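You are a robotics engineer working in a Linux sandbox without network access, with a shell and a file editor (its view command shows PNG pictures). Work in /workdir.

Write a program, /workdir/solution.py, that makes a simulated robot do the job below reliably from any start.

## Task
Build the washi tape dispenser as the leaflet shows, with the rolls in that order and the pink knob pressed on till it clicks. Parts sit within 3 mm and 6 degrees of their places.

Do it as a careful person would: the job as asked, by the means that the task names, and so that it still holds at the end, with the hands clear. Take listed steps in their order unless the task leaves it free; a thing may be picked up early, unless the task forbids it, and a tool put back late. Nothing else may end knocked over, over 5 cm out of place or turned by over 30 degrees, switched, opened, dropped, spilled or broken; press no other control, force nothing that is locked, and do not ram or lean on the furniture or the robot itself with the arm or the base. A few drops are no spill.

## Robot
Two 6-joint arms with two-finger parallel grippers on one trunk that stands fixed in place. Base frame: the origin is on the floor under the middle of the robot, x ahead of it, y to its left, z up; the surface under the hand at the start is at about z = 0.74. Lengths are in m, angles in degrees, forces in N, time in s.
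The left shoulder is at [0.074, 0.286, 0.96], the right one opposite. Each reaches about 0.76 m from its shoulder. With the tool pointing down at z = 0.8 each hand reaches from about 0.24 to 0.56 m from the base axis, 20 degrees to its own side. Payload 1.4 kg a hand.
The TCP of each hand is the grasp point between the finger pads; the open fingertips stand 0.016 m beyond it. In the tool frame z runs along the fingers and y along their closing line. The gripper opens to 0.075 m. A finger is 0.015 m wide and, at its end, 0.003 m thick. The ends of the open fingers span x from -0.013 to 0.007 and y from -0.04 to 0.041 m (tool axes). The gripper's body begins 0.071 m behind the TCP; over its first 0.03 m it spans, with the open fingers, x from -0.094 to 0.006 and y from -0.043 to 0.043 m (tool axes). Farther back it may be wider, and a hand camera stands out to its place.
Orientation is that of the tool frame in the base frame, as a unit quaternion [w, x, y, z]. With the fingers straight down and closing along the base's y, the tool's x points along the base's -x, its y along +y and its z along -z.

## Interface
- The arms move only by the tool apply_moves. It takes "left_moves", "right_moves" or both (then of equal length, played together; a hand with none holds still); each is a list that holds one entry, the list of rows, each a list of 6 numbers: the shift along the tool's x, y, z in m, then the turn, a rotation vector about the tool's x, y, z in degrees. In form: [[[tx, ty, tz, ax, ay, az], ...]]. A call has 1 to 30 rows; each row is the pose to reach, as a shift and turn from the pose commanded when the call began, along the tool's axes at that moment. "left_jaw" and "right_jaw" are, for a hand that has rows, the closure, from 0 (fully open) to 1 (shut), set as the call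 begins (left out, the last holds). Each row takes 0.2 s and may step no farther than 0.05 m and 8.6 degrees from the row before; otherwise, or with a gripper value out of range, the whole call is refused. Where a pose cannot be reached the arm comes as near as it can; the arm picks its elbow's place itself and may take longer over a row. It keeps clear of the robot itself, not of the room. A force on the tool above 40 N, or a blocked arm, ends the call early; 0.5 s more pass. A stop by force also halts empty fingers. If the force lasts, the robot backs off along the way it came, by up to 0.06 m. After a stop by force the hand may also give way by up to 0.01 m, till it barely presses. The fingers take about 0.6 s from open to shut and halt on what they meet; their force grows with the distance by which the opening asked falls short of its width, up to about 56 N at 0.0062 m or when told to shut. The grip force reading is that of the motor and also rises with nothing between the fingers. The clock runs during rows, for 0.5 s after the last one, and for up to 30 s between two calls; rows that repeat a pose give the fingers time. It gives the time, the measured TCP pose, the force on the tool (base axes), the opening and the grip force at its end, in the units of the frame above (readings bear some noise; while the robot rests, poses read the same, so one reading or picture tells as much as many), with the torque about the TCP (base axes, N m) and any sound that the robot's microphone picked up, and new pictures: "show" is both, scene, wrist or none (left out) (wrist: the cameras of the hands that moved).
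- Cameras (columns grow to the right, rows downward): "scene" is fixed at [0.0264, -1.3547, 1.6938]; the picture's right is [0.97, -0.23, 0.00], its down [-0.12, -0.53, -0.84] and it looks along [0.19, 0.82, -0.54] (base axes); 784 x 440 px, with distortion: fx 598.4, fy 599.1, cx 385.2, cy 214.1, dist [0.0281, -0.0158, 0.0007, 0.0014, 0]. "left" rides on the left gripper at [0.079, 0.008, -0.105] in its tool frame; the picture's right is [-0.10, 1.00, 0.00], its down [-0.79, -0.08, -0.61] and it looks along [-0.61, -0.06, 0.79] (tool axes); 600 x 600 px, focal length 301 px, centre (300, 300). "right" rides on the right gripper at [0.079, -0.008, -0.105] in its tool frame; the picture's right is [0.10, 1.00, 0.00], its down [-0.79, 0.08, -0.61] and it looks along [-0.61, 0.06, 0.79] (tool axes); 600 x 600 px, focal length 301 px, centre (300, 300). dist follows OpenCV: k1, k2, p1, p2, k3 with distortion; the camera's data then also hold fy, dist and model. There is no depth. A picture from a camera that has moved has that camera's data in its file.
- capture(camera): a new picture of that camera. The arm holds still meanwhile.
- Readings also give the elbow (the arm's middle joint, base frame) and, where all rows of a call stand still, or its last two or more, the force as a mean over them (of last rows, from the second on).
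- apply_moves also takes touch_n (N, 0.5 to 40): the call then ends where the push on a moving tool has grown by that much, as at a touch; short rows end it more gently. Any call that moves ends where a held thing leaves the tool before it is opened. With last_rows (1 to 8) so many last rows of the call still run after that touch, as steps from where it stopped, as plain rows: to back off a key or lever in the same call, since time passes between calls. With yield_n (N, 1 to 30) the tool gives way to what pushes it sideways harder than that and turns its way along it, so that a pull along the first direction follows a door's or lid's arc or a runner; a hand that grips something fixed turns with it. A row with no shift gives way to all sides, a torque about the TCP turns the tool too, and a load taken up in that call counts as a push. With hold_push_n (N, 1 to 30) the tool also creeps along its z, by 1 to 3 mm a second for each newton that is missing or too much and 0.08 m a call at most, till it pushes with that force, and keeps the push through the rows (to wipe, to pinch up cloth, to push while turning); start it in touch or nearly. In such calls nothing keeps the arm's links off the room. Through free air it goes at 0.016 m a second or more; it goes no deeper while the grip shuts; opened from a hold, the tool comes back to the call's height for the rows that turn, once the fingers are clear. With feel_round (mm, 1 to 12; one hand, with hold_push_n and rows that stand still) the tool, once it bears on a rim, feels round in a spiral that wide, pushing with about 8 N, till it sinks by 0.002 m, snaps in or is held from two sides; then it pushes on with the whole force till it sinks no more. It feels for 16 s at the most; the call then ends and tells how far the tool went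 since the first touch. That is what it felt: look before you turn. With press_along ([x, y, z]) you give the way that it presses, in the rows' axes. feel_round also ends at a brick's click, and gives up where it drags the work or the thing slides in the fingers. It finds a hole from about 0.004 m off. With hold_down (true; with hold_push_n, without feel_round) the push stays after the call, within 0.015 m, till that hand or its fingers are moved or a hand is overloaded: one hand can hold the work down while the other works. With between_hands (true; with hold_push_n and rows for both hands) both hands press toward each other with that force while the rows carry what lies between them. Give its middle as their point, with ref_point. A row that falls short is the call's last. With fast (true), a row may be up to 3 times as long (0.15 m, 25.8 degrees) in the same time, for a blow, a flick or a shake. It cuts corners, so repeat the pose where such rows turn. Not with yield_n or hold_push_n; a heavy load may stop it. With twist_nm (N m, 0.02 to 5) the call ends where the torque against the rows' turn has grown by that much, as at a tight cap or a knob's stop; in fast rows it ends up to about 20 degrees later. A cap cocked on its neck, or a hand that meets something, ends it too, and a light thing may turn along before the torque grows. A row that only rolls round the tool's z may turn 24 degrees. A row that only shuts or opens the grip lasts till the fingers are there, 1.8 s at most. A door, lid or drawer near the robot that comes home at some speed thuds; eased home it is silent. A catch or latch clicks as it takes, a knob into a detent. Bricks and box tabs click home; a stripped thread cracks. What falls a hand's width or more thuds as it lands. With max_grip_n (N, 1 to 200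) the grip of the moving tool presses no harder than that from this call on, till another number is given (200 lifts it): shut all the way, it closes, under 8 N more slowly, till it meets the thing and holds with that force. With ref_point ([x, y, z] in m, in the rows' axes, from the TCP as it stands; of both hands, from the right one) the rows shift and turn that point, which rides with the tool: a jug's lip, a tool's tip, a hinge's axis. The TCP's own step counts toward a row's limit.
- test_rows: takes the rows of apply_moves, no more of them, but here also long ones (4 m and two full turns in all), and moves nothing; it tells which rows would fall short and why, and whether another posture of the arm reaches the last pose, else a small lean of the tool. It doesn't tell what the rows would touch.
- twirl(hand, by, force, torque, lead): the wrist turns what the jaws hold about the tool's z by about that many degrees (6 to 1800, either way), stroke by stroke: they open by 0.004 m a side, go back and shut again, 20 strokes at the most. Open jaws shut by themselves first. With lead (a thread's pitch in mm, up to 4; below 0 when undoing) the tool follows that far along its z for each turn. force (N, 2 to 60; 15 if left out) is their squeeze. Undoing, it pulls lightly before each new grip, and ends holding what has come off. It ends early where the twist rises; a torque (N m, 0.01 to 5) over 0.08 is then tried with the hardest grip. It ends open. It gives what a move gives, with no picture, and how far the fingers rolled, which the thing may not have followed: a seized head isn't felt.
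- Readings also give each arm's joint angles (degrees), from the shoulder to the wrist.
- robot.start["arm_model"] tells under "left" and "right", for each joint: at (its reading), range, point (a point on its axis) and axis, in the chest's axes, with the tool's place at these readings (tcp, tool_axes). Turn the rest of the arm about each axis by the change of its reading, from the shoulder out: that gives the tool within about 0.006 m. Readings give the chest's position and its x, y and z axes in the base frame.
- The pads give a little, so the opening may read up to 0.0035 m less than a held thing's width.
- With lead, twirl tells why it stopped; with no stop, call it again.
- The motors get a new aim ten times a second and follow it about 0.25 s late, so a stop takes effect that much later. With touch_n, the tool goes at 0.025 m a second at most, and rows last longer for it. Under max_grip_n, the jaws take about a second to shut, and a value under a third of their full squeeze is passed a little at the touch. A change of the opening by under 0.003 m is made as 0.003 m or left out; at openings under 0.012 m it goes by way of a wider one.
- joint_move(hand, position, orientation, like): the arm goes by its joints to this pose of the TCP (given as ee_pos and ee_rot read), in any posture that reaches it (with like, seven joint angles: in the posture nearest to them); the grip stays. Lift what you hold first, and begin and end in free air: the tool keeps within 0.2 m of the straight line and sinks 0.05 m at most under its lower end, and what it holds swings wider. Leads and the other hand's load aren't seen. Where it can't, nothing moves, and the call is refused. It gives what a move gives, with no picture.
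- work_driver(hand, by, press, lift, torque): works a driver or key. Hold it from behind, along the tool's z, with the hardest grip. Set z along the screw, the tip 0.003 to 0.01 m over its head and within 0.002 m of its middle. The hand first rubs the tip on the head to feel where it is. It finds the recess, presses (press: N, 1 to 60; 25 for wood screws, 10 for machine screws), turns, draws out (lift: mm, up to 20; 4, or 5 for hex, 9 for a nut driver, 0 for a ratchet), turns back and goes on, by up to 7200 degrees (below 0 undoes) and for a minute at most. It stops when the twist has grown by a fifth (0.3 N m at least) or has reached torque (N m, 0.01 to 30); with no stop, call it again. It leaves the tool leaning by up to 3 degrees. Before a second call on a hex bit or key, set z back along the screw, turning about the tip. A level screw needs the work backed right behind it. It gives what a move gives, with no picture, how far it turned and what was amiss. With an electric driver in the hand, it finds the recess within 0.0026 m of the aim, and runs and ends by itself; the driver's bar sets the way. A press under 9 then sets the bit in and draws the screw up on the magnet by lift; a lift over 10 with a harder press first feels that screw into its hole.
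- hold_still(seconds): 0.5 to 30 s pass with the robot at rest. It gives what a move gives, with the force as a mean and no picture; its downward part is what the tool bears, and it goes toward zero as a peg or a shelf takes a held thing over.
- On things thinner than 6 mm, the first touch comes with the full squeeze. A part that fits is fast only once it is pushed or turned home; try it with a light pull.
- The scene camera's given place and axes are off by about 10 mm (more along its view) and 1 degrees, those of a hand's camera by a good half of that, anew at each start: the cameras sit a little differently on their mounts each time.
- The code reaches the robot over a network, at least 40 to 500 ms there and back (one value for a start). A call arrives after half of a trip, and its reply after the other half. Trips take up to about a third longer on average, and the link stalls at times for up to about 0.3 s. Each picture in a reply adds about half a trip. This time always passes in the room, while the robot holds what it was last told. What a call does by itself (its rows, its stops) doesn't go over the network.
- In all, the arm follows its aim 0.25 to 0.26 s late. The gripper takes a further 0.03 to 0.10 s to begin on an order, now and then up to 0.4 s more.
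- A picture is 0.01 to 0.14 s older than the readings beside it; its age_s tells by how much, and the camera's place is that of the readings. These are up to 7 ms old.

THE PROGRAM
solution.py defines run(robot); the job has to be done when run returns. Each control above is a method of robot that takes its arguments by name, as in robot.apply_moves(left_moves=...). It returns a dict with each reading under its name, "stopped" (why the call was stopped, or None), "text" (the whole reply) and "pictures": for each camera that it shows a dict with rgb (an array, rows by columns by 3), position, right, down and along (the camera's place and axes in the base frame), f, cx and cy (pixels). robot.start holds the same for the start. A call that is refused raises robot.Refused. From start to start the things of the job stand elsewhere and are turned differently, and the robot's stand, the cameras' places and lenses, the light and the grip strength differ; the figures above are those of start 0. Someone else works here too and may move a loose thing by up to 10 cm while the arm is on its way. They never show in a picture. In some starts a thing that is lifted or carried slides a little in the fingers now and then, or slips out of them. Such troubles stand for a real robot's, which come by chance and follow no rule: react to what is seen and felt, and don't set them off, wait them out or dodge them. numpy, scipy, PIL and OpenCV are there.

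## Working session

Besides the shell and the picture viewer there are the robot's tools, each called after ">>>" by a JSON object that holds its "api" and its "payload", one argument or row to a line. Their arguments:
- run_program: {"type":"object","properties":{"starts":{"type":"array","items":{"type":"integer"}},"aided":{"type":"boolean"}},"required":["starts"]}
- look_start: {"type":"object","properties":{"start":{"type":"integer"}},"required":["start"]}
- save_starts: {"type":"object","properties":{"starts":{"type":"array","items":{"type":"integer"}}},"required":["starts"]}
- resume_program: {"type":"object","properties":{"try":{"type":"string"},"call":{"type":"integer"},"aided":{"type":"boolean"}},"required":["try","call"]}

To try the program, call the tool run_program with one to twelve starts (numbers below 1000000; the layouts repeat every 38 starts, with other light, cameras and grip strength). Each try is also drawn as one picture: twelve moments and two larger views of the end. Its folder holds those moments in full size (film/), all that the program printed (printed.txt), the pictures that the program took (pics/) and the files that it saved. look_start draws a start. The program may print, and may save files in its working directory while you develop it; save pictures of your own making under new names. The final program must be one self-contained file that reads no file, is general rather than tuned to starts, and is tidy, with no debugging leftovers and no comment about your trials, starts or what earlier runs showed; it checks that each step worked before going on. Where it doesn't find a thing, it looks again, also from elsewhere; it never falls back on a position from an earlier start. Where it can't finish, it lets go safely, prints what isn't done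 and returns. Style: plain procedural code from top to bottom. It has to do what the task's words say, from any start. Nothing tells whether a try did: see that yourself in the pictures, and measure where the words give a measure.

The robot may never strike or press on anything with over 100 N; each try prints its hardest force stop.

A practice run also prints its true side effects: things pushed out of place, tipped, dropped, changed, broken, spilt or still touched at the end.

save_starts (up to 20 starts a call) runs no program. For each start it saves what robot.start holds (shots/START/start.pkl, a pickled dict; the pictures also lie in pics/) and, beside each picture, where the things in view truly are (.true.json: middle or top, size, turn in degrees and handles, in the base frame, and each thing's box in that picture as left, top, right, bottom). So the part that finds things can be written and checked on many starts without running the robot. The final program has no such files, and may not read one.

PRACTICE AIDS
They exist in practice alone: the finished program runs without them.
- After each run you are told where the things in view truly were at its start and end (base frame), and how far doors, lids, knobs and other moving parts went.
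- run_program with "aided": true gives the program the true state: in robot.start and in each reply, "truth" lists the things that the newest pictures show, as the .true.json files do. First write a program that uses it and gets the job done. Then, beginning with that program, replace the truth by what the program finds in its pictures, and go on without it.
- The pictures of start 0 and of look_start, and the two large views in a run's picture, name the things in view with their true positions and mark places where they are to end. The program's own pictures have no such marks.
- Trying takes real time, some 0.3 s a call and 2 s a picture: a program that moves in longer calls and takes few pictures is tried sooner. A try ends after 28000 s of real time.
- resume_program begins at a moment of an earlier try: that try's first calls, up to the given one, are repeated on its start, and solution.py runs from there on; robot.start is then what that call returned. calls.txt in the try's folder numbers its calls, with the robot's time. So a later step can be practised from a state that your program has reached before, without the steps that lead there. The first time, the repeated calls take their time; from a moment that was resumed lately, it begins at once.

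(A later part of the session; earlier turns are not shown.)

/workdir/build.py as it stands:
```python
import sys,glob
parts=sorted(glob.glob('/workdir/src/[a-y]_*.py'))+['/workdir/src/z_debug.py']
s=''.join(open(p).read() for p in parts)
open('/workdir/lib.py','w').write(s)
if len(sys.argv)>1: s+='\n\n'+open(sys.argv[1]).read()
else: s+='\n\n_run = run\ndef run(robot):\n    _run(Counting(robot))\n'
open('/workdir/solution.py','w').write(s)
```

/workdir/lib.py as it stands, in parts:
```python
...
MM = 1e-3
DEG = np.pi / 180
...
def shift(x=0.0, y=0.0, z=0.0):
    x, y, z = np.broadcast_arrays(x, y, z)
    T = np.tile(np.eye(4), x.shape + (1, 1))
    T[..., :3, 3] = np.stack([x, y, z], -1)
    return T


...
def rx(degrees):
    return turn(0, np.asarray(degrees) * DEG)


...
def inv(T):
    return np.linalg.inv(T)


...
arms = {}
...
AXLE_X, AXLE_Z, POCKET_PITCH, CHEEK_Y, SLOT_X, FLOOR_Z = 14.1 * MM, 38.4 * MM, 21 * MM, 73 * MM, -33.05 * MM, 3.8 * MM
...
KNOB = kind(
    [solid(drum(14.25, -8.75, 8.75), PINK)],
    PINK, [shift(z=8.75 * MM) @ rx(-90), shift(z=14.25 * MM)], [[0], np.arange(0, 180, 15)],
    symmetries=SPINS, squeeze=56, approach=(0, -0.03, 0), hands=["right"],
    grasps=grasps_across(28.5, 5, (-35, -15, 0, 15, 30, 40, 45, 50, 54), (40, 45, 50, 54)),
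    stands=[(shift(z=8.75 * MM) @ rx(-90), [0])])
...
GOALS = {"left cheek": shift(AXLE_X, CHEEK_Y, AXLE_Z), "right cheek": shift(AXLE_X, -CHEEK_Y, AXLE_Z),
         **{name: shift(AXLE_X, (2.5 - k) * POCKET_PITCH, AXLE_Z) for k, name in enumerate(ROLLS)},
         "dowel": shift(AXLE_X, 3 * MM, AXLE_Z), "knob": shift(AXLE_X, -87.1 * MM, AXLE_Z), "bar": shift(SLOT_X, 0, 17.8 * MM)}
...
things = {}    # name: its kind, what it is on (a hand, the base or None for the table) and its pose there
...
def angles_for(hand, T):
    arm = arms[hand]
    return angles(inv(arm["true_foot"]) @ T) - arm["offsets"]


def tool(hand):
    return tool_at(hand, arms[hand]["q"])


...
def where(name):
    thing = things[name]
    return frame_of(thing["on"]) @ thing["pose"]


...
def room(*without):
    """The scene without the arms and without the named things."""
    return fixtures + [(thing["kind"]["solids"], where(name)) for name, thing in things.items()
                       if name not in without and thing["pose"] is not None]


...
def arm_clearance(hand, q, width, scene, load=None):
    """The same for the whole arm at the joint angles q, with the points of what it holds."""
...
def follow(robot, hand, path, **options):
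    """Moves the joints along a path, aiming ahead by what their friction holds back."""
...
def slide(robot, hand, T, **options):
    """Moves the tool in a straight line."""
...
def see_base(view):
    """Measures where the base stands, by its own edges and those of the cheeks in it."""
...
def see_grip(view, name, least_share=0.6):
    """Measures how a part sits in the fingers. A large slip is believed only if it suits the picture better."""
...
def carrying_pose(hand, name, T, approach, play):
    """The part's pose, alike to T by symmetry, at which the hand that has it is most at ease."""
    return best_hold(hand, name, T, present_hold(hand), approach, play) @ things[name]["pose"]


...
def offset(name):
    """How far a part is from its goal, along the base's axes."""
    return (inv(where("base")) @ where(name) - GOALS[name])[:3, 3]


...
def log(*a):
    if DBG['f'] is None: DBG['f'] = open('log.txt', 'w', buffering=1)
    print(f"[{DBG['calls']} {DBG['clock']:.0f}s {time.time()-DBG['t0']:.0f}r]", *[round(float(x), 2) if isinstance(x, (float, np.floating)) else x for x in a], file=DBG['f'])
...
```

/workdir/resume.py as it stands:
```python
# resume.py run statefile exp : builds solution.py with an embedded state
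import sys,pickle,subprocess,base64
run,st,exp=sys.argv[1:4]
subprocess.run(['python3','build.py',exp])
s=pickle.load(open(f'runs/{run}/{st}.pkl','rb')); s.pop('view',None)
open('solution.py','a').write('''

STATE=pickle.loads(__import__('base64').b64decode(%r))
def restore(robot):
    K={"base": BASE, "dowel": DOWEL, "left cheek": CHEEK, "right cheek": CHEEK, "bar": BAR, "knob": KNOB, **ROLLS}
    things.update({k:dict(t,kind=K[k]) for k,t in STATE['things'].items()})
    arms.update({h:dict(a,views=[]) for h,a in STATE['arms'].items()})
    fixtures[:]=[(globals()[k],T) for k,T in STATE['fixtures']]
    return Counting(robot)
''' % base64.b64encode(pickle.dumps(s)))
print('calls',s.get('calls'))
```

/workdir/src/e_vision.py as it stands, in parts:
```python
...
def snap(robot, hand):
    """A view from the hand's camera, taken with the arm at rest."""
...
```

```bash
cd /workdir && ls runs/028_start1 && for s in 1 2 3 4 5 6; do echo "== $s"; grep -E "FAILED|GAVE|plan|peck|push" runs/028_start$s/log.txt | cut -c1-170 | head -70; done
```

```text
calls.txt
film
film.png
log.txt
moves.txt
pics
printed.txt
solution.py
state047.pkl
state063.pkl
state079.pkl
state107.pkl
state156.pkl
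state198.pkl
state226.pkl
state259.pkl
state287.pkl
state318.pkl
state350.pkl
state366.pkl
v000.fit
v000.jpg
v000.pkl
v001.fit
v001.jpg
v001.pkl
v002.fit
v002.jpg
v002.pkl
v003.fit
v003.jpg
v003.pkl
v004.fit
v004.jpg
v004.pkl
v005.fit
v005.jpg
v005.pkl
v006.fit
v006.jpg
v006.pkl
v007.fit
v007.jpg
v007.pkl
v008.fit
v008.jpg
v008.pkl
v009.fit
v009.jpg
v009.pkl
v010.fit
v010.jpg
v010.pkl
v011.fit
v011.jpg
v011.pkl
v012.fit
v012.jpg
v012.pkl
v013.fit
v013.jpg
v013.pkl
v014.fit
v014.jpg
v014.pkl
v015.fit
v015.jpg
v015.pkl
v016.fit
v016.jpg
v016.pkl
v017.fit
v017.jpg
v017.pkl
v018.fit
v018.jpg
v018.pkl
v019.fit
v019.jpg
v019.pkl
v020.fit
v020.jpg
v020.pkl
v021.fit
v021.jpg
v021.pkl
v022.fit
v022.jpg
v022.pkl
v023.fit
v023.jpg
v023.pkl
v024.fit
v024.jpg
v024.pkl
v025.fit
v025.jpg
v025.pkl
v026.fit
v026.jpg
v026.pkl
v027.fit
v027.jpg
v027.pkl
v028.fit
v028.jpg
v028.pkl
v029.fit
v029.jpg
v029.pkl
v030.fit
v030.jpg
v030.pkl
v031.fit
v031.jpg
v031.pkl
v032.fit
v032.jpg
v032.pkl
v033.fit
v033.jpg
v033.pkl
v034.fit
v034.jpg
v034.pkl
v035.fit
v035.jpg
v035.pkl
v036.fit
v036.jpg
v036.pkl
v037.fit
v037.jpg
v037.pkl
v038.fit
v038.jpg
v038.pkl
v039.fit
v039.jpg
v039.pkl
v040.fit
v040.jpg
v040.pkl
v041.fit
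v041.jpg
v041.pkl
v042.fit
v042.jpg
v042.pkl
v043.fit
v043.jpg
v043.pkl
v044.fit
v044.jpg
v044.pkl
v045.fit
v045.jpg
v045.pkl
v046.fit
v046.jpg
v046.pkl
v047.fit
v047.jpg
v047.pkl
v048.fit
v048.jpg
v048.pkl
v049.fit
v049.jpg
v049.pkl
v050.fit
v050.jpg
v050.pkl
v051.fit
v051.jpg
v051.pkl
v052.fit
v052.jpg
v052.pkl
v053.fit
v053.jpg
v053.pkl
v054.fit
v054.jpg
v054.pkl
v055.fit
v055.jpg
v055.pkl
v056.fit
v056.jpg
v056.pkl
v057.fit
v057.jpg
v057.pkl
v058.fit
v058.jpg
v058.pkl
v059.fit
v059.jpg
v059.pkl
v060.fit
v060.jpg
v060.pkl
v061.fit
v061.jpg
v061.pkl
v062.fit
v062.jpg
v062.pkl
v063.fit
v063.jpg
v063.pkl
v064.fit
v064.jpg
v064.pkl
v065.fit
v065.jpg
v065.pkl
v066.fit
v066.jpg
v066.pkl
v067.fit
v067.jpg
v067.pkl
v068.fit
v068.jpg
v068.pkl
v069.fit
v069.jpg
v069.pkl
v070.fit
v070.jpg
v070.pkl
v071.fit
v071.jpg
v071.pkl
v072.fit
v072.jpg
v072.pkl
v073.fit
v073.jpg
v073.pkl
v074.fit
v074.jpg
v074.pkl
v075.fit
v075.jpg
v075.pkl
v076.fit
v076.jpg
v076.pkl
v077.fit
v077.jpg
v077.pkl
v078.fit
v078.jpg
v078.pkl
v079.fit
v079.jpg
v079.pkl
v080.fit
v080.jpg
v080.pkl
v081.fit
v081.jpg
v081.pkl
v082.fit
v082.jpg
v082.pkl
v083.fit
v083.jpg
v083.pkl
v084.fit
v084.jpg
v084.pkl
v085.fit
v085.jpg
v085.pkl
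v086.fit
v086.jpg
v086.pkl
v087.fit
v087.jpg
v087.pkl
v088.fit
v088.jpg
v088.pkl
v089.fit
v089.jpg
v089.pkl
v090.fit
v090.jpg
v090.pkl
v091.fit
v091.jpg
v091.pkl
v092.fit
v092.jpg
v092.pkl
v093.fit
v093.jpg
v093.pkl
v094.fit
v094.jpg
v094.pkl
v095.fit
v095.jpg
v095.pkl
v096.fit
v096.jpg
v096.pkl
v097.fit
v097.jpg
v097.pkl
v098.fit
v098.jpg
v098.pkl
== 1
[47 93s 96r] plan left cheek left 3 0.02 0.14 None
[63 131s 131r] plan right cheek right 4 0.06 0.38 None
[79 162s 166r] plan red right 0 0.44 4.9 [415.  -30.  768.5   0.    0.  120. ]
[91 188s 190r] plan red left 9 0.07 1.36 None
[107 222s 233r] plan orange right 7 0.53 3.84 [ 490.  -135.   768.5    0.     0.     0. ]
[115 243s 248r] FAILED the orange slipped out of the fingers
[121 255s 257r] plan orange right 7 0.77 3.84 [ 490.  -135.   768.5    0.     0.     0. ]
[134 290s 286r] plan orange left 9 0.23 0.04 None
[156 334s 330r] plan yellow right 7 0.48 3.56 [ 415.  -240.   768.5    0.     0.     0. ]
[164 354s 343r] FAILED the yellow slipped out of the fingers
[171 363s 349r] plan yellow right 7 0.49 3.56 [ 415.  -240.   768.5    0.     0.     0. ]
[182 385s 366r] plan yellow right 9 0.02 0.21 None
[198 415s 395r] plan green left 0 0.6 3.61 [ 370.  -195.   768.5    0.     0.    60. ]
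[210 445s 415r] plan green right 9 0.05 0.13 None
[226 479s 452r] plan blue right 7 0.64 3.48 [ 400.  -240.   768.5    0.     0.     0. ]
[237 501s 469r] plan blue right 9 0.02 0.13 None
[259 544s 521r] plan purple left 0 0.8 6.29 [ 400.  -195.   768.5    0.     0.    60. ]
[271 574s 550r] plan purple right 9 0.05 2.82 None
[287 610s 584r] plan dowel left 1 0.13 2.18 None
[318 660s 636r] plan knob right 7 0.81 2.3 None
[341 704s 673r] peck 0.0 0.0 [-0.2  -2.21 -0.21] -0.14
[342 707s 677r] push 8 [-0.88  0.8   0.48] [-0.3  8.   1.4] [-0.5 -8.4  1.5]
[343 710s 680r] push 12 [-1.07  2.21  0.77] [-0.3 11.5  1.4] [  0.2 -12.5   2.5]
[344 712s 684r] push 16 [-1.24  3.82  1.04] [ 1.  15.8  2.6] [ -0.3 -15.8   2.2]
[345 714s 688r] push 20 [-1.64  5.84  2.24] [-0.5 18.9  2.3] [  0.8 -18.2   2.2]
[350 725s 701r] plan bar left 14 0.12 1.03 None
== 2
[48 88s 101r] plan left cheek left 3 0.08 0.13 None
[64 125s 138r] plan right cheek right 3 0.07 0.18 None
[80 152s 167r] plan red right 7 0.75 5.41 [ 295.  -255.   768.5    0.     0.   120. ]
[91 171s 187r] plan red left 9 0.07 1.31 None
[101 190s 204r] FAILED the red slipped out of the fingers
[107 202s 215r] plan red left 9 0.05 1.31 None
[123 234s 251r] plan orange left 0 0.52 3.89 [ 295.  -255.   768.5    0.     0.    30. ]
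[134 255s 269r] plan orange right 9 0.03 0.17 None
[150 288s 305r] plan yellow right 7 0.71 3.5 [ 325.  -255.   768.5    0.     0.     0. ]
[161 309s 324r] plan yellow right 9 0.03 0.13 None
[180 347s 364r] plan green left 0 0.54 3.84 [ 295.  -210.   768.5    0.     0.    30. ]
[193 375s 384r] plan green right 9 0.03 0.11 None
[203 393s 398r] FAILED the green slipped out of the fingers
[216 412s 411r] plan green left 9 0.1 0.05 None
[220 421s 415r] FAILED the green is not where it was
[251 472s 450r] FAILED the green is not in sight
[278 514s 477r] FAILED the green is not in sight
[305 557s 508r] FAILED the green is not in sight
[332 600s 541r] FAILED the green is not in sight
[354 636s 570r] plan green right 9 0.04 0.11 None
[358 646s 577r] FAILED the green is not where it was
[387 690s 603r] FAILED the green is not in sight
[402 712s 617r] plan green right 9 0.02 0.11 None
[405 717s 621r] FAILED the green is not where it was
[432 757s 648r] FAILED the green is not in sight
[458 796s 671r] FAILED the green is not in sight
[458 796s 671r] GAVE UP the green is not in sight
== 3
[47 95s 100r] plan left cheek left 3 0.03 0.18 None
[63 134s 139r] plan right cheek right 3 0.03 0.16 None
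[81 166s 171r] plan red right 4 0.36 9.63 [430.   60.  753.5 -90.   -0.   -0. ]
[92 187s 199r] plan red left 7 0.34 6.08 [385.  270.  768.5   0.    0.    0. ]
[104 214s 228r] plan red left 9 0.02 2.57 None
[119 245s 261r] plan orange left 7 0.96 3.58 [355.  270.  768.5   0.    0.    0. ]
[131 269s 281r] plan orange left 9 0.02 0.07 None
[146 298s 316r] plan yellow right 0 0.59 3.56 [385.  225.  768.5   0.    0.  120. ]
[158 328s 337r] plan yellow left 9 0.05 0.08 None
[174 363s 371r] plan green left 7 0.84 3.6 [355.  270.  768.5   0.    0.    0. ]
[185 386s 387r] plan green left 9 0.02 0.09 None
[200 416s 417r] plan blue left 7 0.61 3.63 [355.  270.  768.5   0.    0.    0. ]
[211 441s 437r] plan blue left 9 0.02 0.12 None
[227 472s 471r] plan purple left 7 0.96 6.23 [385.  225.  768.5   0.    0.    0. ]
[240 496s 491r] plan purple right 9 0.67 1.95 None
[258 534s 528r] plan bar right 15 0.16 1.25 None
[269 554s 548r] plan dowel left 1 0.1 1.61 None
[300 603s 602r] plan knob right 5 0.4 1.76 None
[324 647s 649r] peck 0.0 0.0 [  1.84 -10.22  -1.52] 0.21
[328 653s 657r] peck 0.0 0.5 [-0.69 -9.69 -2.33] 0.41
[332 659s 664r] peck 0.0 -0.5 [ 0.08 -9.42 -2.68] 0.82
[336 664s 673r] peck 0.0 1.5 [ 0.39 -8.85  1.6 ] 1.16
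[342 673s 686r] peck 0.0 0.0 [ 0.31 -9.11 -1.24] 1.02
[346 679s 694r] peck 1.0 0.0 [ 0.81 -8.91 -2.17] 0.98
[350 685s 703r] peck -1.0 0.0 [ 0.11 -8.8   0.07] 0.9
[354 690s 710r] peck 0.0 -1.5 [ 0.78 -8.68 -1.51] 0.9
[360 699s 723r] peck 0.0 0.0 [ 2.26 -8.55  0.58] 1.0
[362 703s 729r] peck 1.0 1.0 [ 2.66 -8.25  0.19] 1.0
[366 709s 737r] peck -1.0 1.0 [-0.46 -8.16  0.62] 1.3
[370 715s 745r] peck 0.0 2.5 [-0.46 -8.18  0.76] 1.2
[374 720s 755r] peck 0.0 -2.5 [ 0.86 -8.07 -3.77] 1.3
[380 730s 769r] peck 0.0 0.0 [ 1.14 -8.07 -0.72] 1.3
[382 734s 775r] peck 0.0 0.5 [ 1.25 -7.87 -0.47] 1.29
[386 740s 782r] peck 0.0 -0.5 [ 1.23 -7.78 -2.15] 1.3
[390 746s 790r] peck 0.0 1.5 [-0.88 -7.57 -2.3 ] 1.3
[396 754s 802r] peck 0.0 0.0 [ 1.37 -7.69  0.19] 1.3
[400 761s 810r] peck 1.0 0.0 [ 3.94 -7.76  0.89] 1.6
[404 766s 820r] peck -1.0 0.0 [-0.13 -7.87 -1.05] 1.6
[408 772s 828r] peck 0.0 -1.5 [ 0.83 -7.91 -3.26] 1.6
[414 781s 841r] peck 0.0 0.0 [ 1.8  -7.46  0.62] 1.7
[418 787s 851r] peck 1.0 1.0 [ 1.32 -7.25 -0.4 ] 1.7
[421 792s 859r] peck -1.0 1.0 [-0.08 -2.56  2.01] 1.92
[422 795s 864r] push 8 [-1.24  2.4   2.5 ] [-0.7  7.1  1.3] [-1.  -8.   0.9]
[423 797s 867r] push 12 [-2.06  3.91  1.98] [ 0.2 11.7  1.7] [ -0.5 -11.9   1. ]
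[424 799s 871r] push 16 [-2.65  5.63  2.7 ] [ 0.3 15.1  1.3] [  0.9 -16.7   1.5]
[429 808s 886r] plan bar right 15 0.02 1.38 None
== 4
[41 78s 78r] plan left cheek left 5 0.05 0.51 None
[57 112s 108r] plan right cheek right 3 0.06 0.18 None
[80 151s 157r] plan red right 0 0.79 6.46 [445.  165.  768.5   0.    0.  120. ]
[91 175s 182r] plan red left 9 0.05 3.01 None
[107 209s 225r] plan orange left 0 0.48 3.62 [475.    0.  768.5   0.    0.   90. ]
[118 231s 245r] plan orange right 9 0.1 0.08 None
[134 264s 283r] plan yellow right 0 1.61 3.6 [475.    0.  768.5   0.    0.   90. ]
[145 288s 305r] plan yellow right 9 0.1 0.06 None
[148 294s 309r] FAILED the yellow is not where it was
[156 308s 317r] plan yellow right 9 0.1 0.06 None
[172 339s 348r] plan green left 0 1.77 3.58 [475.    0.  768.5   0.    0.   90. ]
[188 369s 367r] plan green right 9 0.1 0.05 None
[206 403s 398r] plan blue left 0 inf 3.58 [475.    0.  768.5   0.    0.   90. ]
[206 403s 398r] FAILED no grasp within reach
[208 403s 401r] plan blue left 0 inf 3.58 [475.    0.  768.5   0.    0.   90. ]
[208 403s 401r] FAILED no grasp within reach
[210 403s 403r] plan blue left 0 inf 3.58 [475.    0.  768.5   0.    0.   90. ]
[210 403s 403r] FAILED no grasp within reach
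[212 403s 405r] plan blue left 0 inf 3.58 [475.    0.  768.5   0.    0.   90. ]
[212 403s 405r] FAILED no grasp within reach
[214 403s 408r] plan blue left 0 inf 3.58 [475.    0.  768.5   0.    0.   90. ]
[214 403s 408r] FAILED no grasp within reach
[216 403s 410r] plan blue left 0 inf 3.58 [475.    0.  768.5   0.    0.   90. ]
[216 403s 410r] FAILED no grasp within reach
[218 403s 412r] plan blue left 0 inf 3.58 [475.    0.  768.5   0.    0.   90. ]
[218 403s 412r] FAILED no grasp within reach
[220 403s 415r] plan blue left 0 inf 3.58 [475.    0.  768.5   0.    0.   90. ]
[220 403s 415r] FAILED no grasp within reach
[222 403s 417r] plan blue left 0 inf 3.58 [475.    0.  768.5   0.    0.   90. ]
[222 403s 417r] FAILED no grasp within reach
[224 403s 419r] plan blue left 0 inf 3.58 [475.    0.  768.5   0.    0.   90. ]
[224 403s 419r] FAILED no grasp within reach
[226 403s 422r] plan blue left 0 inf 3.58 [475.    0.  768.5   0.    0.   90. ]
[226 403s 422r] FAILED no grasp within reach
[228 403s 424r] plan blue left 0 inf 3.58 [475.    0.  768.5   0.    0.   90. ]
[228 403s 424r] FAILED no grasp within reach
[228 403s 424r] GAVE UP no grasp within reach
== 5
[44 86s 83r] plan left cheek left 2 0.05 0.23 None
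[60 123s 118r] plan right cheek left 2 0.16 0.3 None
[75 146s 148r] plan red right 0 1.26 4.93 [ 430.  -225.   768.5    0.     0.   150. ]
[87 171s 171r] plan red left 9 0.13 1.31 None
[96 190s 187r] FAILED no clear way
[104 201s 200r] plan red left 9 0.04 1.31 None
[121 229s 235r] plan orange left 0 0.67 4.12 [370.  -30.  768.5   0.    0.   90. ]
[134 255s 257r] plan orange left 9 0.08 0.04 None
[151 288s 291r] plan yellow right 6 0.35 4.06 [ 280.  -225.   768.5    0.     0.    30. ]
[163 313s 308r] plan yellow right 9 0.04 0.16 None
[178 341s 335r] plan green left 0 1.04 4.04 [ 430.  -225.   768.5    0.     0.    30. ]
[190 370s 358r] plan green right 9 0.02 0.15 None
[206 402s 388r] plan blue right 7 0.62 3.5 [ 400.  -225.   768.5    0.     0.     0. ]
[219 425s 410r] plan blue right 9 0.02 0.13 None
[236 454s 445r] plan purple left 0 0.84 5.53 [ 400.  -180.   768.5    0.     0.     0. ]
[250 486s 469r] plan purple left 9 0.27 1.34 None
[266 511s 502r] FAILED the arm fell short
[273 522s 515r] plan purple left 9 0.04 1.34 None
[285 540s 534r] FAILED the arm fell short
[292 550s 544r] plan purple left 9 0.04 1.34 None
[303 567s 560r] FAILED the arm fell short
[310 578s 571r] plan purple left 9 0.04 1.34 None
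[321 597s 593r] FAILED the arm fell short
[328 608s 603r] plan purple left 9 0.04 1.34 None
[339 626s 620r] FAILED the arm fell short
[346 636s 630r] plan purple left 9 0.04 1.34 None
[358 655s 649r] FAILED the arm fell short
[365 666s 660r] plan purple left 9 0.04 1.34 None
[378 685s 678r] FAILED the arm fell short
[385 696s 689r] plan purple left 9 0.04 1.34 None
[396 713s 707r] FAILED the arm fell short
[403 724s 719r] plan purple left 9 0.04 1.34 None
[415 742s 735r] FAILED the arm fell short
[422 752s 744r] plan purple left 9 0.04 1.34 None
[437 778s 768r] plan dowel left 0 0.2 6.01 None
[470 823s 819r] plan knob right 7 0.79 5.17 None
[493 864s 856r] peck 0.0 0.0 [-0.05 -2.58 -0.95] 0.21
[494 867s 860r] push 8 [-2.53  4.02  1.31] [0.8 5.8 0.1] [-0.9 -6.1  0.3]
[495 869s 865r] push 12 [-3.29  4.69  1.5 ] [0.2 9.6 0.1] [ -1.3 -11.2   0.7]
[496 871s 869r] push 16 [-3.33  5.28  1.57] [ 0.4 12.4  0.4] [ -0.9 -14.2   1.9]
[497 873s 873r] push 20 [-3.48  6.8   2.35] [ 0.1 15.8  1.4] [ -0.7 -19.3   2.2]
[502 883s 888r] plan bar left 14 0.09 0.59 None
== 6
[45 82s 87r] plan left cheek left 1 0.05 0.72 None
[139 248s 295r] FAILED the left cheek does not go in
[148 259s 304r] plan left cheek left 2 0.04 0.26 None
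[163 280s 323r] plan right cheek right 1 0.04 0.53 None
[182 309s 350r] plan red right 0 0.56 5.28 [325.  240.  768.5   0.    0.    0. ]
[194 334s 370r] plan red left 9 0.03 1.34 None
[212 368s 408r] plan orange left 7 0.82 3.43 [310.  300.  768.5   0.    0.    0. ]
[224 390s 426r] plan orange left 9 0.03 0.08 None
[231 403s 440r] FAILED the orange slipped out of the fingers
[236 409s 445r] plan orange left 9 0.04 0.08 None
[251 436s 482r] plan yellow left 7 0.66 3.43 [310.  300.  768.5   0.    0.    0. ]
[263 460s 507r] plan yellow left 9 0.03 0.08 None
[285 502s 553r] plan green left 7 0.45 3.44 [310.  300.  768.5   0.    0.    0. ]
[298 525s 569r] plan green left 9 0.03 0.08 None
[301 530s 573r] FAILED the green is not where it was
[310 542s 580r] plan green left 9 0.03 0.08 None
[333 584s 626r] plan blue right 7 0.81 3.56 [ 295.  -300.   768.5    0.     0.     0. ]
[346 610s 644r] plan blue right 9 0.03 0.07 None
[361 637s 670r] plan purple right 7 0.71 4.82 [ 280.  -300.   768.5    0.     0.     0. ]
[372 660s 688r] plan purple right 9 0.03 1.32 None
[387 685s 714r] plan dowel left 1 0.14 1.62 None
[422 732s 762r] plan knob right 5 3.78 1.76 None
[432 750s 777r] FAILED the knob slipped out of the fingers
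[439 759s 781r] plan knob right 0 0.27 5.9 [ 460.   -270.    754.75  -90.     -0.     -0.  ]
[450 775s 797r] plan knob right 5 0.09 1.76 None
[476 813s 838r] peck 0.0 0.0 [ 0.19 -7.59 -1.58] 0.59
[478 817s 844r] peck 0.0 0.5 [ 1.03 -7.41  0.7 ] 0.69
[481 822s 850r] peck 0.0 -0.5 [-0.22 -6.92  0.03] 0.89
[485 827s 858r] peck 0.0 1.5 [ 0.63 -6.91 -0.04] 1.32
[492 835s 871r] peck 0.0 0.0 [ 1.16 -6.77  0.82] 1.32
[494 839s 878r] peck 1.0 0.0 [ 1.58 -6.63 -0.79] 1.32
[498 844s 886r] peck -1.0 0.0 [-1.   -6.51 -0.24] 1.46
[500 848s 891r] peck 0.0 -1.5 [ 0.41 -6.2  -2.18] 1.47
[507 856s 904r] peck 0.0 0.0 [-0.48 -6.36 -1.08] 1.53
[511 862s 912r] peck 1.0 1.0 [ 1.55 -6.41  2.02] 1.59
[515 867s 919r] peck -1.0 1.0 [-0.97 -6.11  1.15] 1.6
[519 872s 926r] peck 0.0 2.5 [-0.52 -5.9   2.45] 1.98
[521 876s 931r] peck 0.0 -2.5 [-0.36 -5.71 -2.75] 1.69
[527 883s 943r] peck 0.0 0.0 [-1.02 -5.77 -1.45] 1.79
[531 888s 952r] peck 0.0 0.5 [-0.26 -5.59 -0.53] 1.85
[535 894s 960r] peck 0.0 -0.5 [-0.1  -5.39 -0.17] 1.97
[539 899s 968r] peck 0.0 1.5 [ 0.11 -5.29  1.19] 1.97
[545 907s 982r] peck 0.0 0.0 [-0.02 -5.21 -0.77] 2.0
[548 912s 990r] peck 1.0 0.0 [ 2.69 -5.47 -0.22] 2.0
[552 917s 999r] peck -1.0 0.0 [ 0.29 -5.19 -0.15] 2.0
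[554 920s 1004r] peck 0.0 -1.5 [-0.22 -5.26 -3.23] 2.0
[558 926s 1015r] peck 0.0 0.0 [-0.98 -5.44 -1.18] 2.49
[561 931s 1022r] peck 1.0 1.0 [ 1.41 -5.16  2.14] 2.43
[564 936s 1029r] peck -1.0 1.0 [-1.43 -5.19  0.52] 2.59
[568 941s 1039r] peck 0.0 2.5 [-0.16 -5.12  2.01] 2.59
[572 946s 1047r] peck 0.0 -2.5 [-0.56 -5.18 -3.02] 2.54
[575 950s 1051r] FAILED the knob does not click on
[586 967s 1066r] plan knob right 5 0.21 1.76 None
[608 998s 1100r] peck 0.0 0.0 [ 0.14 -3.56 -0.8 ] 0.0
[609 1001s 1103r] push 8 [-0.47 -1.72 -0.87] [-0.3  8.3  2.4] [ 0.9 -8.9  1.1]
[610 1003s 1106r] push 12 [-0.86 -0.99 -0.4 ] [-2.7 11.7  2.5] [ -0.1 -10.6   0.1]
[611 1005s 1109r] push 16 [-1.2   0.03 -0.31] [ 0.6 14.9  1.8] [ -0.7 -16.2   1.6]
[612 1007s 1112r] push 20 [-1.78  0.93 -0.34] [-0.6 16.8  1.9] [ -0.5 -18.4   2.1]
[613 1009s 1116r] push 24 [-1.95  1.89 -0.23] [ 0.3 21.4  2. ] [  0.7 -23.1   1.6]
[614 1011s 1120r] push 28 [-2.21  3.37 -0.07] [-0.9 26.6  2.4] [  0.5 -25.8   2.8]
[615 1013s 1123r] push 32 [-2.94  4.84 -0.09] [ 1.3 28.8  2.9] [  1.9 -28.3   4.1]
[616 1015s 1126r] FAILED stopped while pressing: stopped in row 7 (left hand): the arm was blocked; the commanded pose is now the measured one
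[627 1032s 1149r] plan knob right 5 0.22 1.76 None
[654 1068s 1188r] peck 0.0 0.0 [-0.11 -2.58 -0.18] -0.25
[655 1071s 1192r] push 8 [-1.62  1.08  0.42] [-1.8  7.4  0.2] [ 0.3 -6.3 -0.5]
[656 1073s 1196r] push 12 [-2.73  2.16  0.01] [ 1.5  9.5 -0.5] [ -0.3 -10.   -0.9]
[657 1075s 1199r] push 16 [-3.16  2.74  0.11] [-1.  14.1  0.4] [  0.9 -13.7   0.6]
[658 1077s 1203r] push 20 [-3.74  3.64  0.28] [ 0.8 18.3  0.4] [  0.8 -17.1   1. ]
[659 1079s 1207r] push 24 [-3.78  4.63  0.33] [ 0.5 20.9 -0.1] [  0.  -20.5   1.4]
[660 1081s 1210r] push 28 [-4.63  5.61  0.75] [ 0.  24.6  1. ] [  0.2 -23.5   1.8]
```

View /workdir/runs/028_start4/film.png

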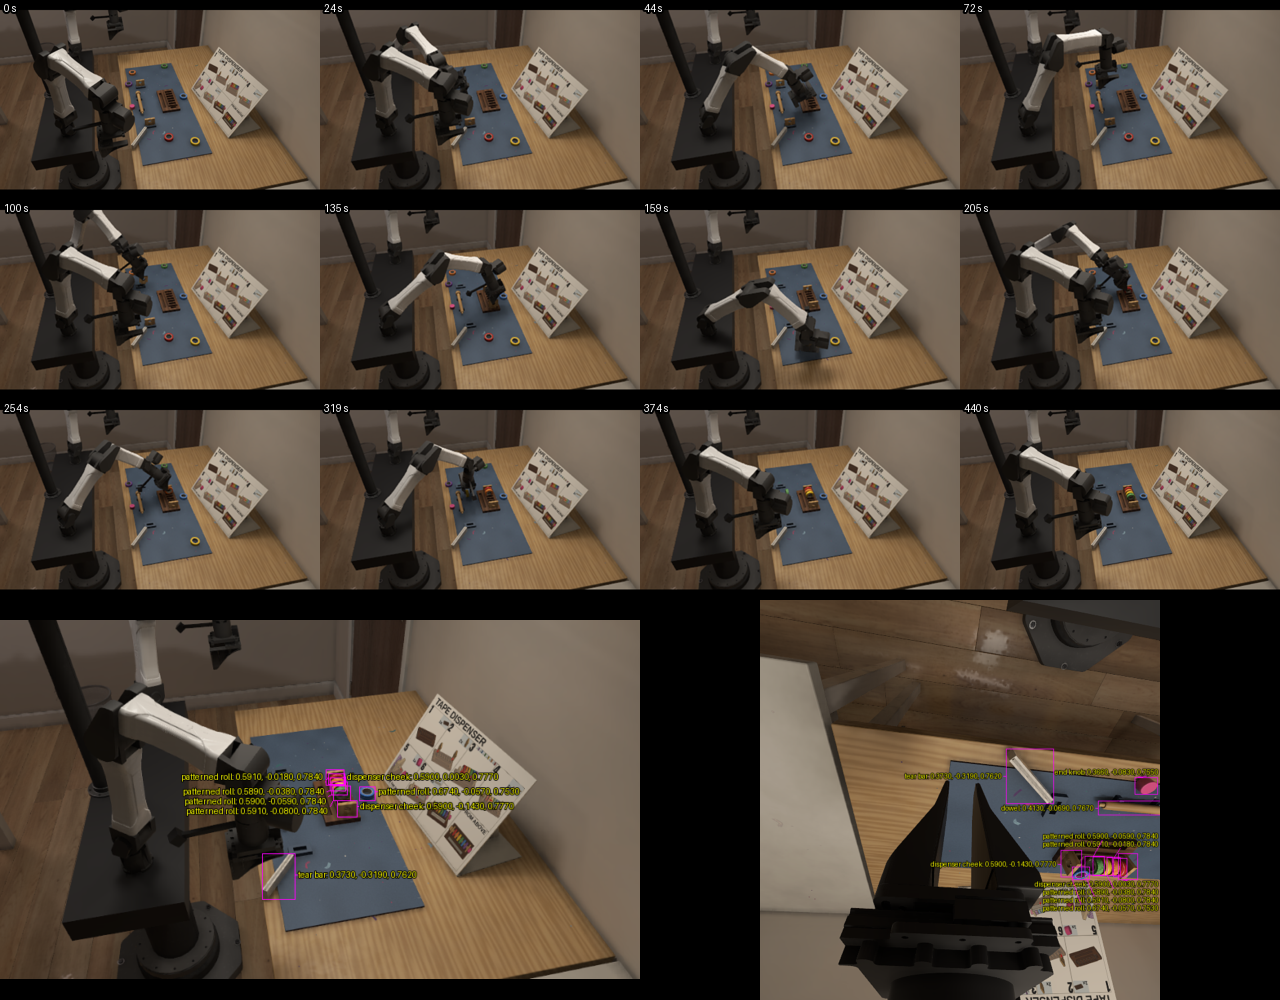

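```bash
cd /workdir && grep -l "feel_round" runs/*/solution.py old/* -r 2>/dev/null; ls exp; for r in 020 021 022 023 024 025 026 027; do echo "== $r"; grep -E "peck|push|FAILED|TEXT" runs/${r}_start0/log.txt | cut -c1-200 | head -8; done
```

```text
runs/013_start0/solution.py
runs/014_start0/solution.py
a.py
closeup.py
feel.py
first.py
nudge.py
rep.py
seat.py
survey.py
== 020
[6 504s 253r] FAILED the arm fell short
[78 660s 370r] FAILED the base is not where it was
== 021
== 022
[71 631s 125r] push 0 [-0.05 -4.85 -0.48] [0.4 0.  1.2] [ 0.1 -1.4 -1.2] [array([ 1.78, -1.87,  2.89]), array([-1.37, -4.18, -2.7 ])]
[73 635s 131r] push 3 [ 0.65 -1.23  0.08] [-0.9  0.8  1.2] [ 0.5 -0.3  1.3] [array([ 2.03, -1.76,  2.88]), array([-0.75, -0.31, -1.95])]
[75 639s 138r] push 6 [ 1.02 -1.14  0.03] [-1.5  2.8  2.4] [ 2.5 -1.6 -0.8] [array([ 2.1 , -2.04,  2.83]), array([-0.12,  0.32, -1.76])]
[77 643s 145r] push 9 [ 1.45 -1.03 -0.53] [-2.2  2.4  4.4] [ 1.5 -3.2  0.2] [array([ 2.12, -2.08,  2.52]), array([ 0.04,  0.56, -2.47])]
[79 647s 152r] push 12 [ 1.4  -1.   -0.77] [-3.7  5.4  5.5] [ 0.3 -4.3  0.4] [array([ 2.25, -2.31,  2.5 ]), array([ 0.22,  0.79, -2.48])]
[81 650s 158r] push 15 [ 1.57 -0.96 -0.76] [-4.2  5.6  6.6] [-1.8 -5.8  1.4] [array([ 2.3 , -2.85,  2.66]), array([ 0.68,  1.42, -2.39])]
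[83 654s 165r] push 18 [ 1.53 -0.87 -0.66] [-5.4  7.1  7.3] [-0.4 -4.9  1.4] [array([ 2.6 , -2.87,  2.78]), array([ 0.77,  1.73, -2.3 ])]
[85 658s 172r] push 22 [ 1.48 -0.69 -0.75] [-4.8  6.9  7.8] [-1.6 -7.7  2.7] [array([ 2.76, -2.97,  2.64]), array([ 1.24,  2.39, -2.62])]
== 023
[74 634s 116r] push 3 [-0.55 -7.91 -3.04] [-1.3  5.   1.5] [ 1.2 -6.4 -1. ] [array([-0.16,  0.24,  0.06]), array([-0.27, -0.71, -0.05])] [array([0.65, 0.65, 0.18]), array([0.08, 1.8 , 0.38])]
[76 637s 122r] push 6 [-0.68 -7.46 -3.25] [-0.7  7.8  2.7] [-0.3 -8.4  0.2] [array([-0.26,  0.33,  0.13]), array([-0.29, -1.01, -0.34])] [array([1.25, 0.33, 0.45]), array([-0.43,  2.6 ,  0.67])]
[78 641s 128r] push 9 [-0.77 -7.05 -3.24] [ 0.4 10.3  1.7] [ -1.7 -10.2   0. ] [array([-0.2 ,  0.47,  0.26]), array([-0.41, -0.95, -0.42])] [array([1.1 , 0.04, 0.95]), array([-0.24,  3.6 ,  0.76])]
[80 645s 136r] push 12 [-0.79 -6.66 -3.23] [-0.1 12.1  2.8] [ -0.9 -13.4  -0.2] [array([-0.15,  0.59,  0.44]), array([-0.44, -1.24, -0.49])] [array([ 1.68, -0.52,  1.24]), array([-0.25,  4.7 ,  0.75])
[82 649s 144r] push 15 [-0.86 -6.31 -3.2 ] [-0.8 15.3  2.8] [ -1.  -16.5  -0.1] [array([-0.24,  0.72,  0.69]), array([-0.39, -1.25, -0.58])] [array([ 1.71, -1.09,  1.3 ]), array([-0.26,  5.6 ,  0.84])
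[84 653s 151r] push 18 [-0.99 -6.14 -3.24] [-0.6 17.5  4. ] [  1.5 -18.3   1.1] [array([-0.23,  0.72,  0.69]), array([-0.42, -1.27, -0.53])] [array([ 1.93, -1.57,  1.59]), array([-0.17,  7.09,  1.12])
[86 657s 158r] push 21 [-1.02 -5.95 -3.15] [-0.9 19.6  2.9] [  2.1 -20.5   1. ] [array([-0.36,  0.89,  0.79]), array([-0.36, -1.24, -0.51])] [array([ 2.06, -2.48,  2.25]), array([-0.29,  8.13,  1.31])
[88 661s 164r] push 24 [-1.41 -4.87 -3.82] [-0.3 22.1  3.8] [  1.2 -22.8   0.7] [array([-0.32,  0.8 ,  1.03]), array([-0.46, -1.81, -0.66])] [array([ 2.18, -3.28,  2.14]), array([-1.2 ,  9.57,  0.19])
== 024
== 025
== 026
[69 628s 150r] peck [ -0.17 -13.56  -1.81] [ 1.13 -2.79  0.6 ]
[72 633s 158r] peck [  0.32 -12.44  -0.45] [ 0.95 -2.18 -0.1 ]
[75 639s 167r] peck [  0.03 -12.01   0.28] [ 1.22 -7.08 -0.78]
[80 647s 183r] peck [ -0.48 -11.44  -0.73] [ 0.4  -8.37 -1.41]
[84 654s 193r] peck [  0.24 -12.52  -0.3 ] [ 1.5  -1.56  0.33]
[87 660s 203r] peck [ -0.08 -12.19   0.2 ] [ 1.96 -7.66 -1.06]
[90 665s 212r] peck [  0.45 -12.21   0.16] [ 1.81 -2.15 -0.  ]
[93 670s 220r] push 3 [-0.6  3.8  1.2] [ 0.  -2.7 -0.4] [array([ 0.01, -0.92, -0.14]), array([-0.01,  1.91,  1.28])]
== 027
[76 642s 116r] peck 0.0 0.0 [ 4.37 -9.09  0.85] 0.9
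[80 649s 124r] peck 0.0 0.5 [ 0.45 -8.4  -0.15] 0.93
[84 656s 132r] peck 0.0 -0.5 [ 1.99 -8.26 -0.4 ] 1.38
[88 662s 141r] peck 0.0 1.5 [ 2.08 -2.7   1.14] 1.52
[89 665s 145r] push 8 [1.33 1.42 1.21] [-0.5  6.9  0.4] [-0.1 -7.1  1.3]
[90 668s 148r] push 12 [0.8  2.23 1.31] [-0.3  9.9  0. ] [ -0.1 -10.1   1.3]
[91 670s 152r] push 16 [0.71 3.14 1.6 ] [ 0.3 13.6 -0.2] [  0.  -14.1   2.6]
[92 672s 155r] TEXT left ['heard: snap']
```

```bash
cd /workdir && sed -n '/^\[300 /,/^\[366 /p' runs/028_start3/log.txt | cut -c1-150 | grep -v "^.*TEXT" | head -60
```

```text
[300 603s 602r] STATE 300
[300 603s 602r] plan knob right 5 0.4 1.76 None
[304 612s 608r] VIEW 87 right
[304 612s 608r] measure knob 1.0 1.0 0.98 [-0.24  0.56 -0.01] [ 0.27 -1.73  0.75]
[307 616s 611r] at grasp [-0.12 -0.09 -0.19  0.02  0.04  0.22]
[308 618s 612r] width 27.9 28.5
[312 627s 622r] VIEW 88 right
[312 627s 622r] grip knob 0.87 [-0.01  0.38 -1.72  0.27  0.56 -0.23]
[312 627s 622r] grip wide knob 0.87 [ 0.32  0.35 -2.26  0.26  0.7  -0.22]
[316 635s 630r] VIEW 89 left
[316 635s 630r] base 0.86 [ 0.73  0.63  0.21 -0.14  0.03 -0.12]
[320 641s 639r] VIEW 90 right
[320 641s 639r] base 0.95 [-0.25 -0.88  0.23  0.21  0.27 -0.01]
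[320 641s 639r] grip knob 0.84 [ 0.18 -0.02 -0.38  0.07  0.9  -0.06]
[320 641s 639r] grip wide knob 0.83 [ 0.23 -0.01 -0.47  0.03  1.02 -0.03]
[320 641s 640r] peg 0.65 [ 0.86 -1.63 -0.01  0.   -0.    0.02]
[324 647s 649r] peck 0.0 0.0 [  1.84 -10.22  -1.52] 0.21
[328 653s 657r] peck 0.0 0.5 [-0.69 -9.69 -2.33] 0.41
[332 659s 664r] peck 0.0 -0.5 [ 0.08 -9.42 -2.68] 0.82
[336 664s 673r] peck 0.0 1.5 [ 0.39 -8.85  1.6 ] 1.16
[338 667s 677r] VIEW 91 right
[338 667s 677r] base 0.9 [ 0.11 -0.29  0.02 -0.53  0.38  0.13]
[338 667s 677r] grip knob 0.79 [ 0.01  0.03  0.03  0.02  0.27 -0.02]
[338 667s 677r] grip wide knob 0.81 [ 0.    0.04  0.04  0.02  0.27 -0.02]
[338 667s 677r] peg 0.51 [ 0.59 -0.1  -0.   -0.    0.    0.01]
[342 673s 686r] peck 0.0 0.0 [ 0.31 -9.11 -1.24] 1.02
[346 679s 694r] peck 1.0 0.0 [ 0.81 -8.91 -2.17] 0.98
[350 685s 703r] peck -1.0 0.0 [ 0.11 -8.8   0.07] 0.9
[354 690s 710r] peck 0.0 -1.5 [ 0.78 -8.68 -1.51] 0.9
[356 693s 714r] VIEW 92 right
[356 693s 714r] base 0.92 [ 0.03 -0.19 -0.09  0.09  0.11 -0.02]
[356 693s 714r] grip knob 0.83 [ 0.14 -0.04 -0.3  -0.15 -0.34  0.14]
[356 693s 714r] grip wide knob 0.82 [ 0.23 -0.07 -0.44 -0.14 -0.34  0.12]
[356 693s 714r] peg 0.57 [ 0.55  1.9   0.05 -0.   -0.    0.01]
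[360 699s 723r] peck 0.0 0.0 [ 2.26 -8.55  0.58] 1.0
[362 703s 729r] peck 1.0 1.0 [ 2.66 -8.25  0.19] 1.0
[366 709s 737r] peck -1.0 1.0 [-0.46 -8.16  0.62] 1.3
```

```bash
cd /workdir && cat exp/feel.py; for r in 013 014; do grep -vE "VIEW|measure|grip|base " runs/${r}_start0/log.txt | cut -c1-260 | tail -12; done; tail -3 runs/028_start3/moves.txt; sed -n '/^32[0-9] /p;/^33[0-6] /p' runs/028_start3/moves.txt
```

```text
def feel(robot, hand, way, force, width):
    R=read_now(hand)
    reply=send(robot,hand,[arms[hand]['aim']],rest=2,hold_push_n=force,feel_round=width,press_along=(tool(hand)[:3,:3].T@way).tolist())
    return reply
def read_now(hand): return arms[hand]['foot']@links(arms[hand]['motors'])[3]
def run(robot):
    robot=restore(robot); hand='left'; name='left cheek'
    hold=CHEEK['grasps'][1]
    pick(robot,hand,name,hold)
    for i in range(2): see_grip(snap(robot,hand),name); log('grip',dp(things[name]['pose']))
    goal = inv(where("base")) @ carrying_pose(hand, name, where("base") @ GOALS[name], UP, 3 * MM)
    def miss(): return dp(shift(*-goal[:3, 3]) @ inv(where("base")) @ where(name) @ inv(goal) @ shift(*goal[:3, 3]))
    bring_to(robot, hand, name, where("base") @ shift(z=0.028) @ goal, travel)
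    for dx,dy in [(0,0),(1.5,0),(0,1.5),(-1.5,-1.5),(2,-2),(-2.5,1),(0,0)]:
        see_base(snap(robot,hand))
        bring_to(robot, hand, name, where("base") @ shift(dx*MM,dy*MM,0.011) @ goal)
        log('TRY',dx,dy,miss())
        r=feel(robot,hand,np.array([0,0,-1.]),8,3)
        log('after',r['stopped'],miss())
        take_aim(robot,hand)
        log('synced',miss())
        see_base(snap(robot,hand)); log('seen',miss())
        slide(robot,hand,shift(z=0.028-miss()[2]*MM)@tool(hand))
[50 280s 219r] still moving [-0.02 -0.09  0.12 -0.14  0.05 -0.1 ]
[52 283s 222r] TRY -2.5 1 [-2.66  1.12 11.45  0.03  0.16 -0.09]
[53 301s 253r] TEXT left ['the left tool went since the first touch: [0.0007, -0.0002, -0.0005]']
[53 301s 253r] after None [-2.39 -0.82  7.66 -0.91  0.38 -0.35]
[54 301s 256r] synced [-2.11 -0.25 10.05 -1.14  0.37 -0.23]
[55 304s 258r] seen [-1.88  0.74 10.07 -1.07  0.35 -0.19]
[57 307s 261r] still moving [ 0.02 -0.15  0.23 -0.23 -0.05  0.09]
[59 310s 265r] TRY 0 0 [ 0.67  0.07 10.85 -0.48  0.01 -0.  ]
[60 328s 295r] TEXT left ['the left tool went since the first touch: [0.0007, -0.0001, 0.0]']
[60 328s 295r] after None [ 2.35  0.33 -2.64 -0.15  0.25 -0.69]
[61 328s 297r] synced [ 1.41  0.26 -0.43 -0.27  0.36 -0.8 ]
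[62 331s 299r] seen [ 1.05 -0.27 -0.17 -0.3   0.3  -0.78]
455 right 31.61 64.57 42.9 66.33 14.23 55.41 0.07 0.06 -0.0 -0.05 0.0 0.09 -0.1 -0.2 -0.5 0.0 0.01 -0.02 494.99 -16.08 811.59 32.2 0.1
456 right 31.61 65.34 34.36 74.81 14.21 55.49 0.06 -0.33 0.24 -0.19 0.03 0.01 -2.2 -2.0 -0.6 -0.01 -0.03 0.01 493.72 -16.93 842.38 32.2 0.0
457 right -32.87 8.92 97.18 73.17 -0.07 32.87 -0.17 -0.16 0.0 0.46 -0.15 -0.34 0.9 -1.3 0.2 -0.01 -0.02 0.01 288.95 -473.45 973.25 32.2 0.1
320 right 0.38 67.36 65.24 47.66 50.27 -93.54 0.19 -0.35 0.16 0.03 -0.26 -0.15 1.0 -0.3 0.1 0.02 -0.01 0.02 544.12 -133.49 792.02 27.9 57.2
321 right 1.84 66.93 66.04 46.13 49.57 -95.91 0.09 -0.25 -0.34 0.21 -0.26 0.07 3.0 -0.6 -0.7 0.0 -0.01 0.04 543.21 -122.11 790.64 27.9 57.4
322 right 1.5 67.26 65.37 46.86 49.57 -95.4 -0.16 0.22 -0.21 0.04 -0.28 -0.0 -1.1 -0.3 -0.5 0.0 -0.02 -0.02 543.39 -122.9 790.5 27.9 57.3
323 right 1.51 67.12 65.66 46.15 49.55 -95.84 -0.15 -0.43 0.04 0.19 -0.29 -0.0 1.4 0.0 -0.9 0.0 0.0 0.01 544.62 -122.88 790.55 27.9 57.1
324 right 2.1 66.65 66.48 45.09 49.1 -97.46 1.05 -0.32 -0.08 -0.53 0.09 -0.25 -1.2 -2.5 0.6 0.01 -0.03 -0.03 545.15 -120.45 790.16 27.9 56.9
325 right 1.67 66.83 65.8 46.47 49.2 -95.73 -0.32 0.59 -0.6 0.49 0.57 0.33 -2.3 -1.0 0.0 0.02 0.01 -0.02 543.42 -121.98 791.34 27.9 57.2
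326 right 1.39 67.58 64.57 47.71 49.37 -95.11 -0.17 -0.02 0.48 -0.6 0.53 -0.2 -3.7 0.9 1.1 -0.02 -0.05 0.0 544.11 -124.1 790.38 27.9 57.0
327 right 1.74 67.14 65.86 46.39 49.47 -95.58 0.19 -0.52 -0.09 -0.06 0.47 -0.26 1.2 -0.6 -1.2 -0.01 0.02 -0.01 542.81 -123.15 789.32 27.9 56.8
328 right 2.11 66.77 66.64 45.42 49.42 -97.03 1.04 -0.55 -0.23 -0.8 0.49 -0.68 -0.1 -2.0 0.1 0.02 0.04 0.02 542.7 -119.99 789.3 27.9 56.5
329 right 1.62 67.05 65.42 46.54 49.55 -95.56 -0.28 0.5 -0.23 0.31 0.4 0.16 -1.0 0.5 0.5 -0.01 -0.02 0.0 544.39 -121.86 792.03 27.9 57.1
330 right 1.41 67.3 65.31 46.95 49.46 -95.54 -0.16 0.34 -0.1 -0.08 0.47 -0.3 -0.6 0.4 -0.2 0.03 -0.01 0.02 543.71 -123.8 790.11 27.9 57.2
331 right 1.74 67.2 65.88 46.0 49.71 -96.01 0.18 -0.45 -0.2 0.28 0.25 0.09 0.5 0.4 0.2 0.01 0.01 -0.02 543.8 -122.71 789.45 27.9 57.5
332 right 2.17 67.09 65.92 45.93 49.25 -96.76 0.98 -0.7 0.47 -1.42 0.0 -0.95 -0.1 -2.9 0.9 0.0 -0.01 0.05 543.5 -119.69 788.98 27.9 57.2
333 right 1.64 66.98 65.05 47.05 49.63 -95.55 -0.3 -0.72 0.18 0.02 0.13 0.15 -1.7 0.2 -0.1 -0.05 0.03 0.01 544.88 -121.53 794.22 27.9 56.8
334 right 1.33 66.76 65.66 46.37 49.61 -95.73 -0.1 -0.55 0.06 0.15 -0.29 -0.11 -0.5 0.0 0.1 -0.01 -0.03 0.02 545.54 -124.24 793.66 27.9 57.2
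335 right 1.64 66.99 65.32 47.02 49.35 -95.25 0.28 0.29 -0.09 0.05 -0.09 -0.15 -3.1 -0.4 0.1 0.02 0.0 0.0 544.24 -124.02 792.32 27.9 56.6
336 right 2.21 66.18 66.83 45.31 49.36 -97.27 0.95 -0.03 -0.4 -0.57 0.33 -0.44 2.5 -3.0 -0.6 0.02 0.02 0.05 543.72 -119.14 793.24 27.9 57.1grep: runs/013_start0/log.txt: No such file or directory
```

```bash
cd /workdir && cat > exp/sweep.py <<'EOF'
def run(robot):
    robot=restore(robot); hand='right'; name='knob'
    things['base']['seen']=True
    goal = where("base") @ GOALS[name]
    spin = inv(goal) @ carrying_pose(hand, name, goal, KNOB["approach"], 3 * MM)
    mouth = shift(AXLE_X, -78.35*MM, AXLE_Z)
    def tool_for(out, x, z, tilt):
        return where("base") @ shift(x*MM, -out*MM, z*MM) @ mouth @ rx(-tilt) @ inv(mouth) @ GOALS[name] @ spin @ inv(things[name]["pose"])
    backing=tool('left')
    for T in (12,0):
        log('gap', arm_clearance(hand, angles_for(hand, tool_for(8,0,0,T)), 0.028, room('knob','dowel'))/MM, angles_for(hand, tool_for(8,0,0,T))/DEG)
        for x,z in [(0,0),(1,0),(-1,0),(2,0),(-2,0),(0,2),(0,-2),(1.5,1),(-1.5,-1),(3,0),(-3,0),(0,0)]:
            slide(robot,hand,tool_for(24,0,0,0),pace=0.3)
            if (x,z) in ((0,0),(0,2)):
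                view=snap(robot,hand); see_base(view); see_grip(view,name)
            way=[tool_for(*s) for s in ((19,x,z+4,T),(14,x,z+4,T),(5,x,z+4,T),(4,x,z-6,T),(2,x,z-3,0),(1,x,z,0))]
            follow(robot,hand,angles_for(hand,np.array(way[:2])),pace=0.3)
            a=offset(name)/MM
            follow(robot,hand,angles_for(hand,np.array(way[2:4])),pace=0.05)
            b=offset(name)/MM; f=arms[hand]['force']
            follow(robot,hand,angles_for(hand,np.array(way[4:])),pace=0.1)
            log('SWEEP',T,x,z,a,b,f,offset(name)/MM,(tool('left')-backing)[1,3]/MM)
EOF
python3 resume.py 028_start3 v090 exp/sweep.py
```

```text
calls 320
```

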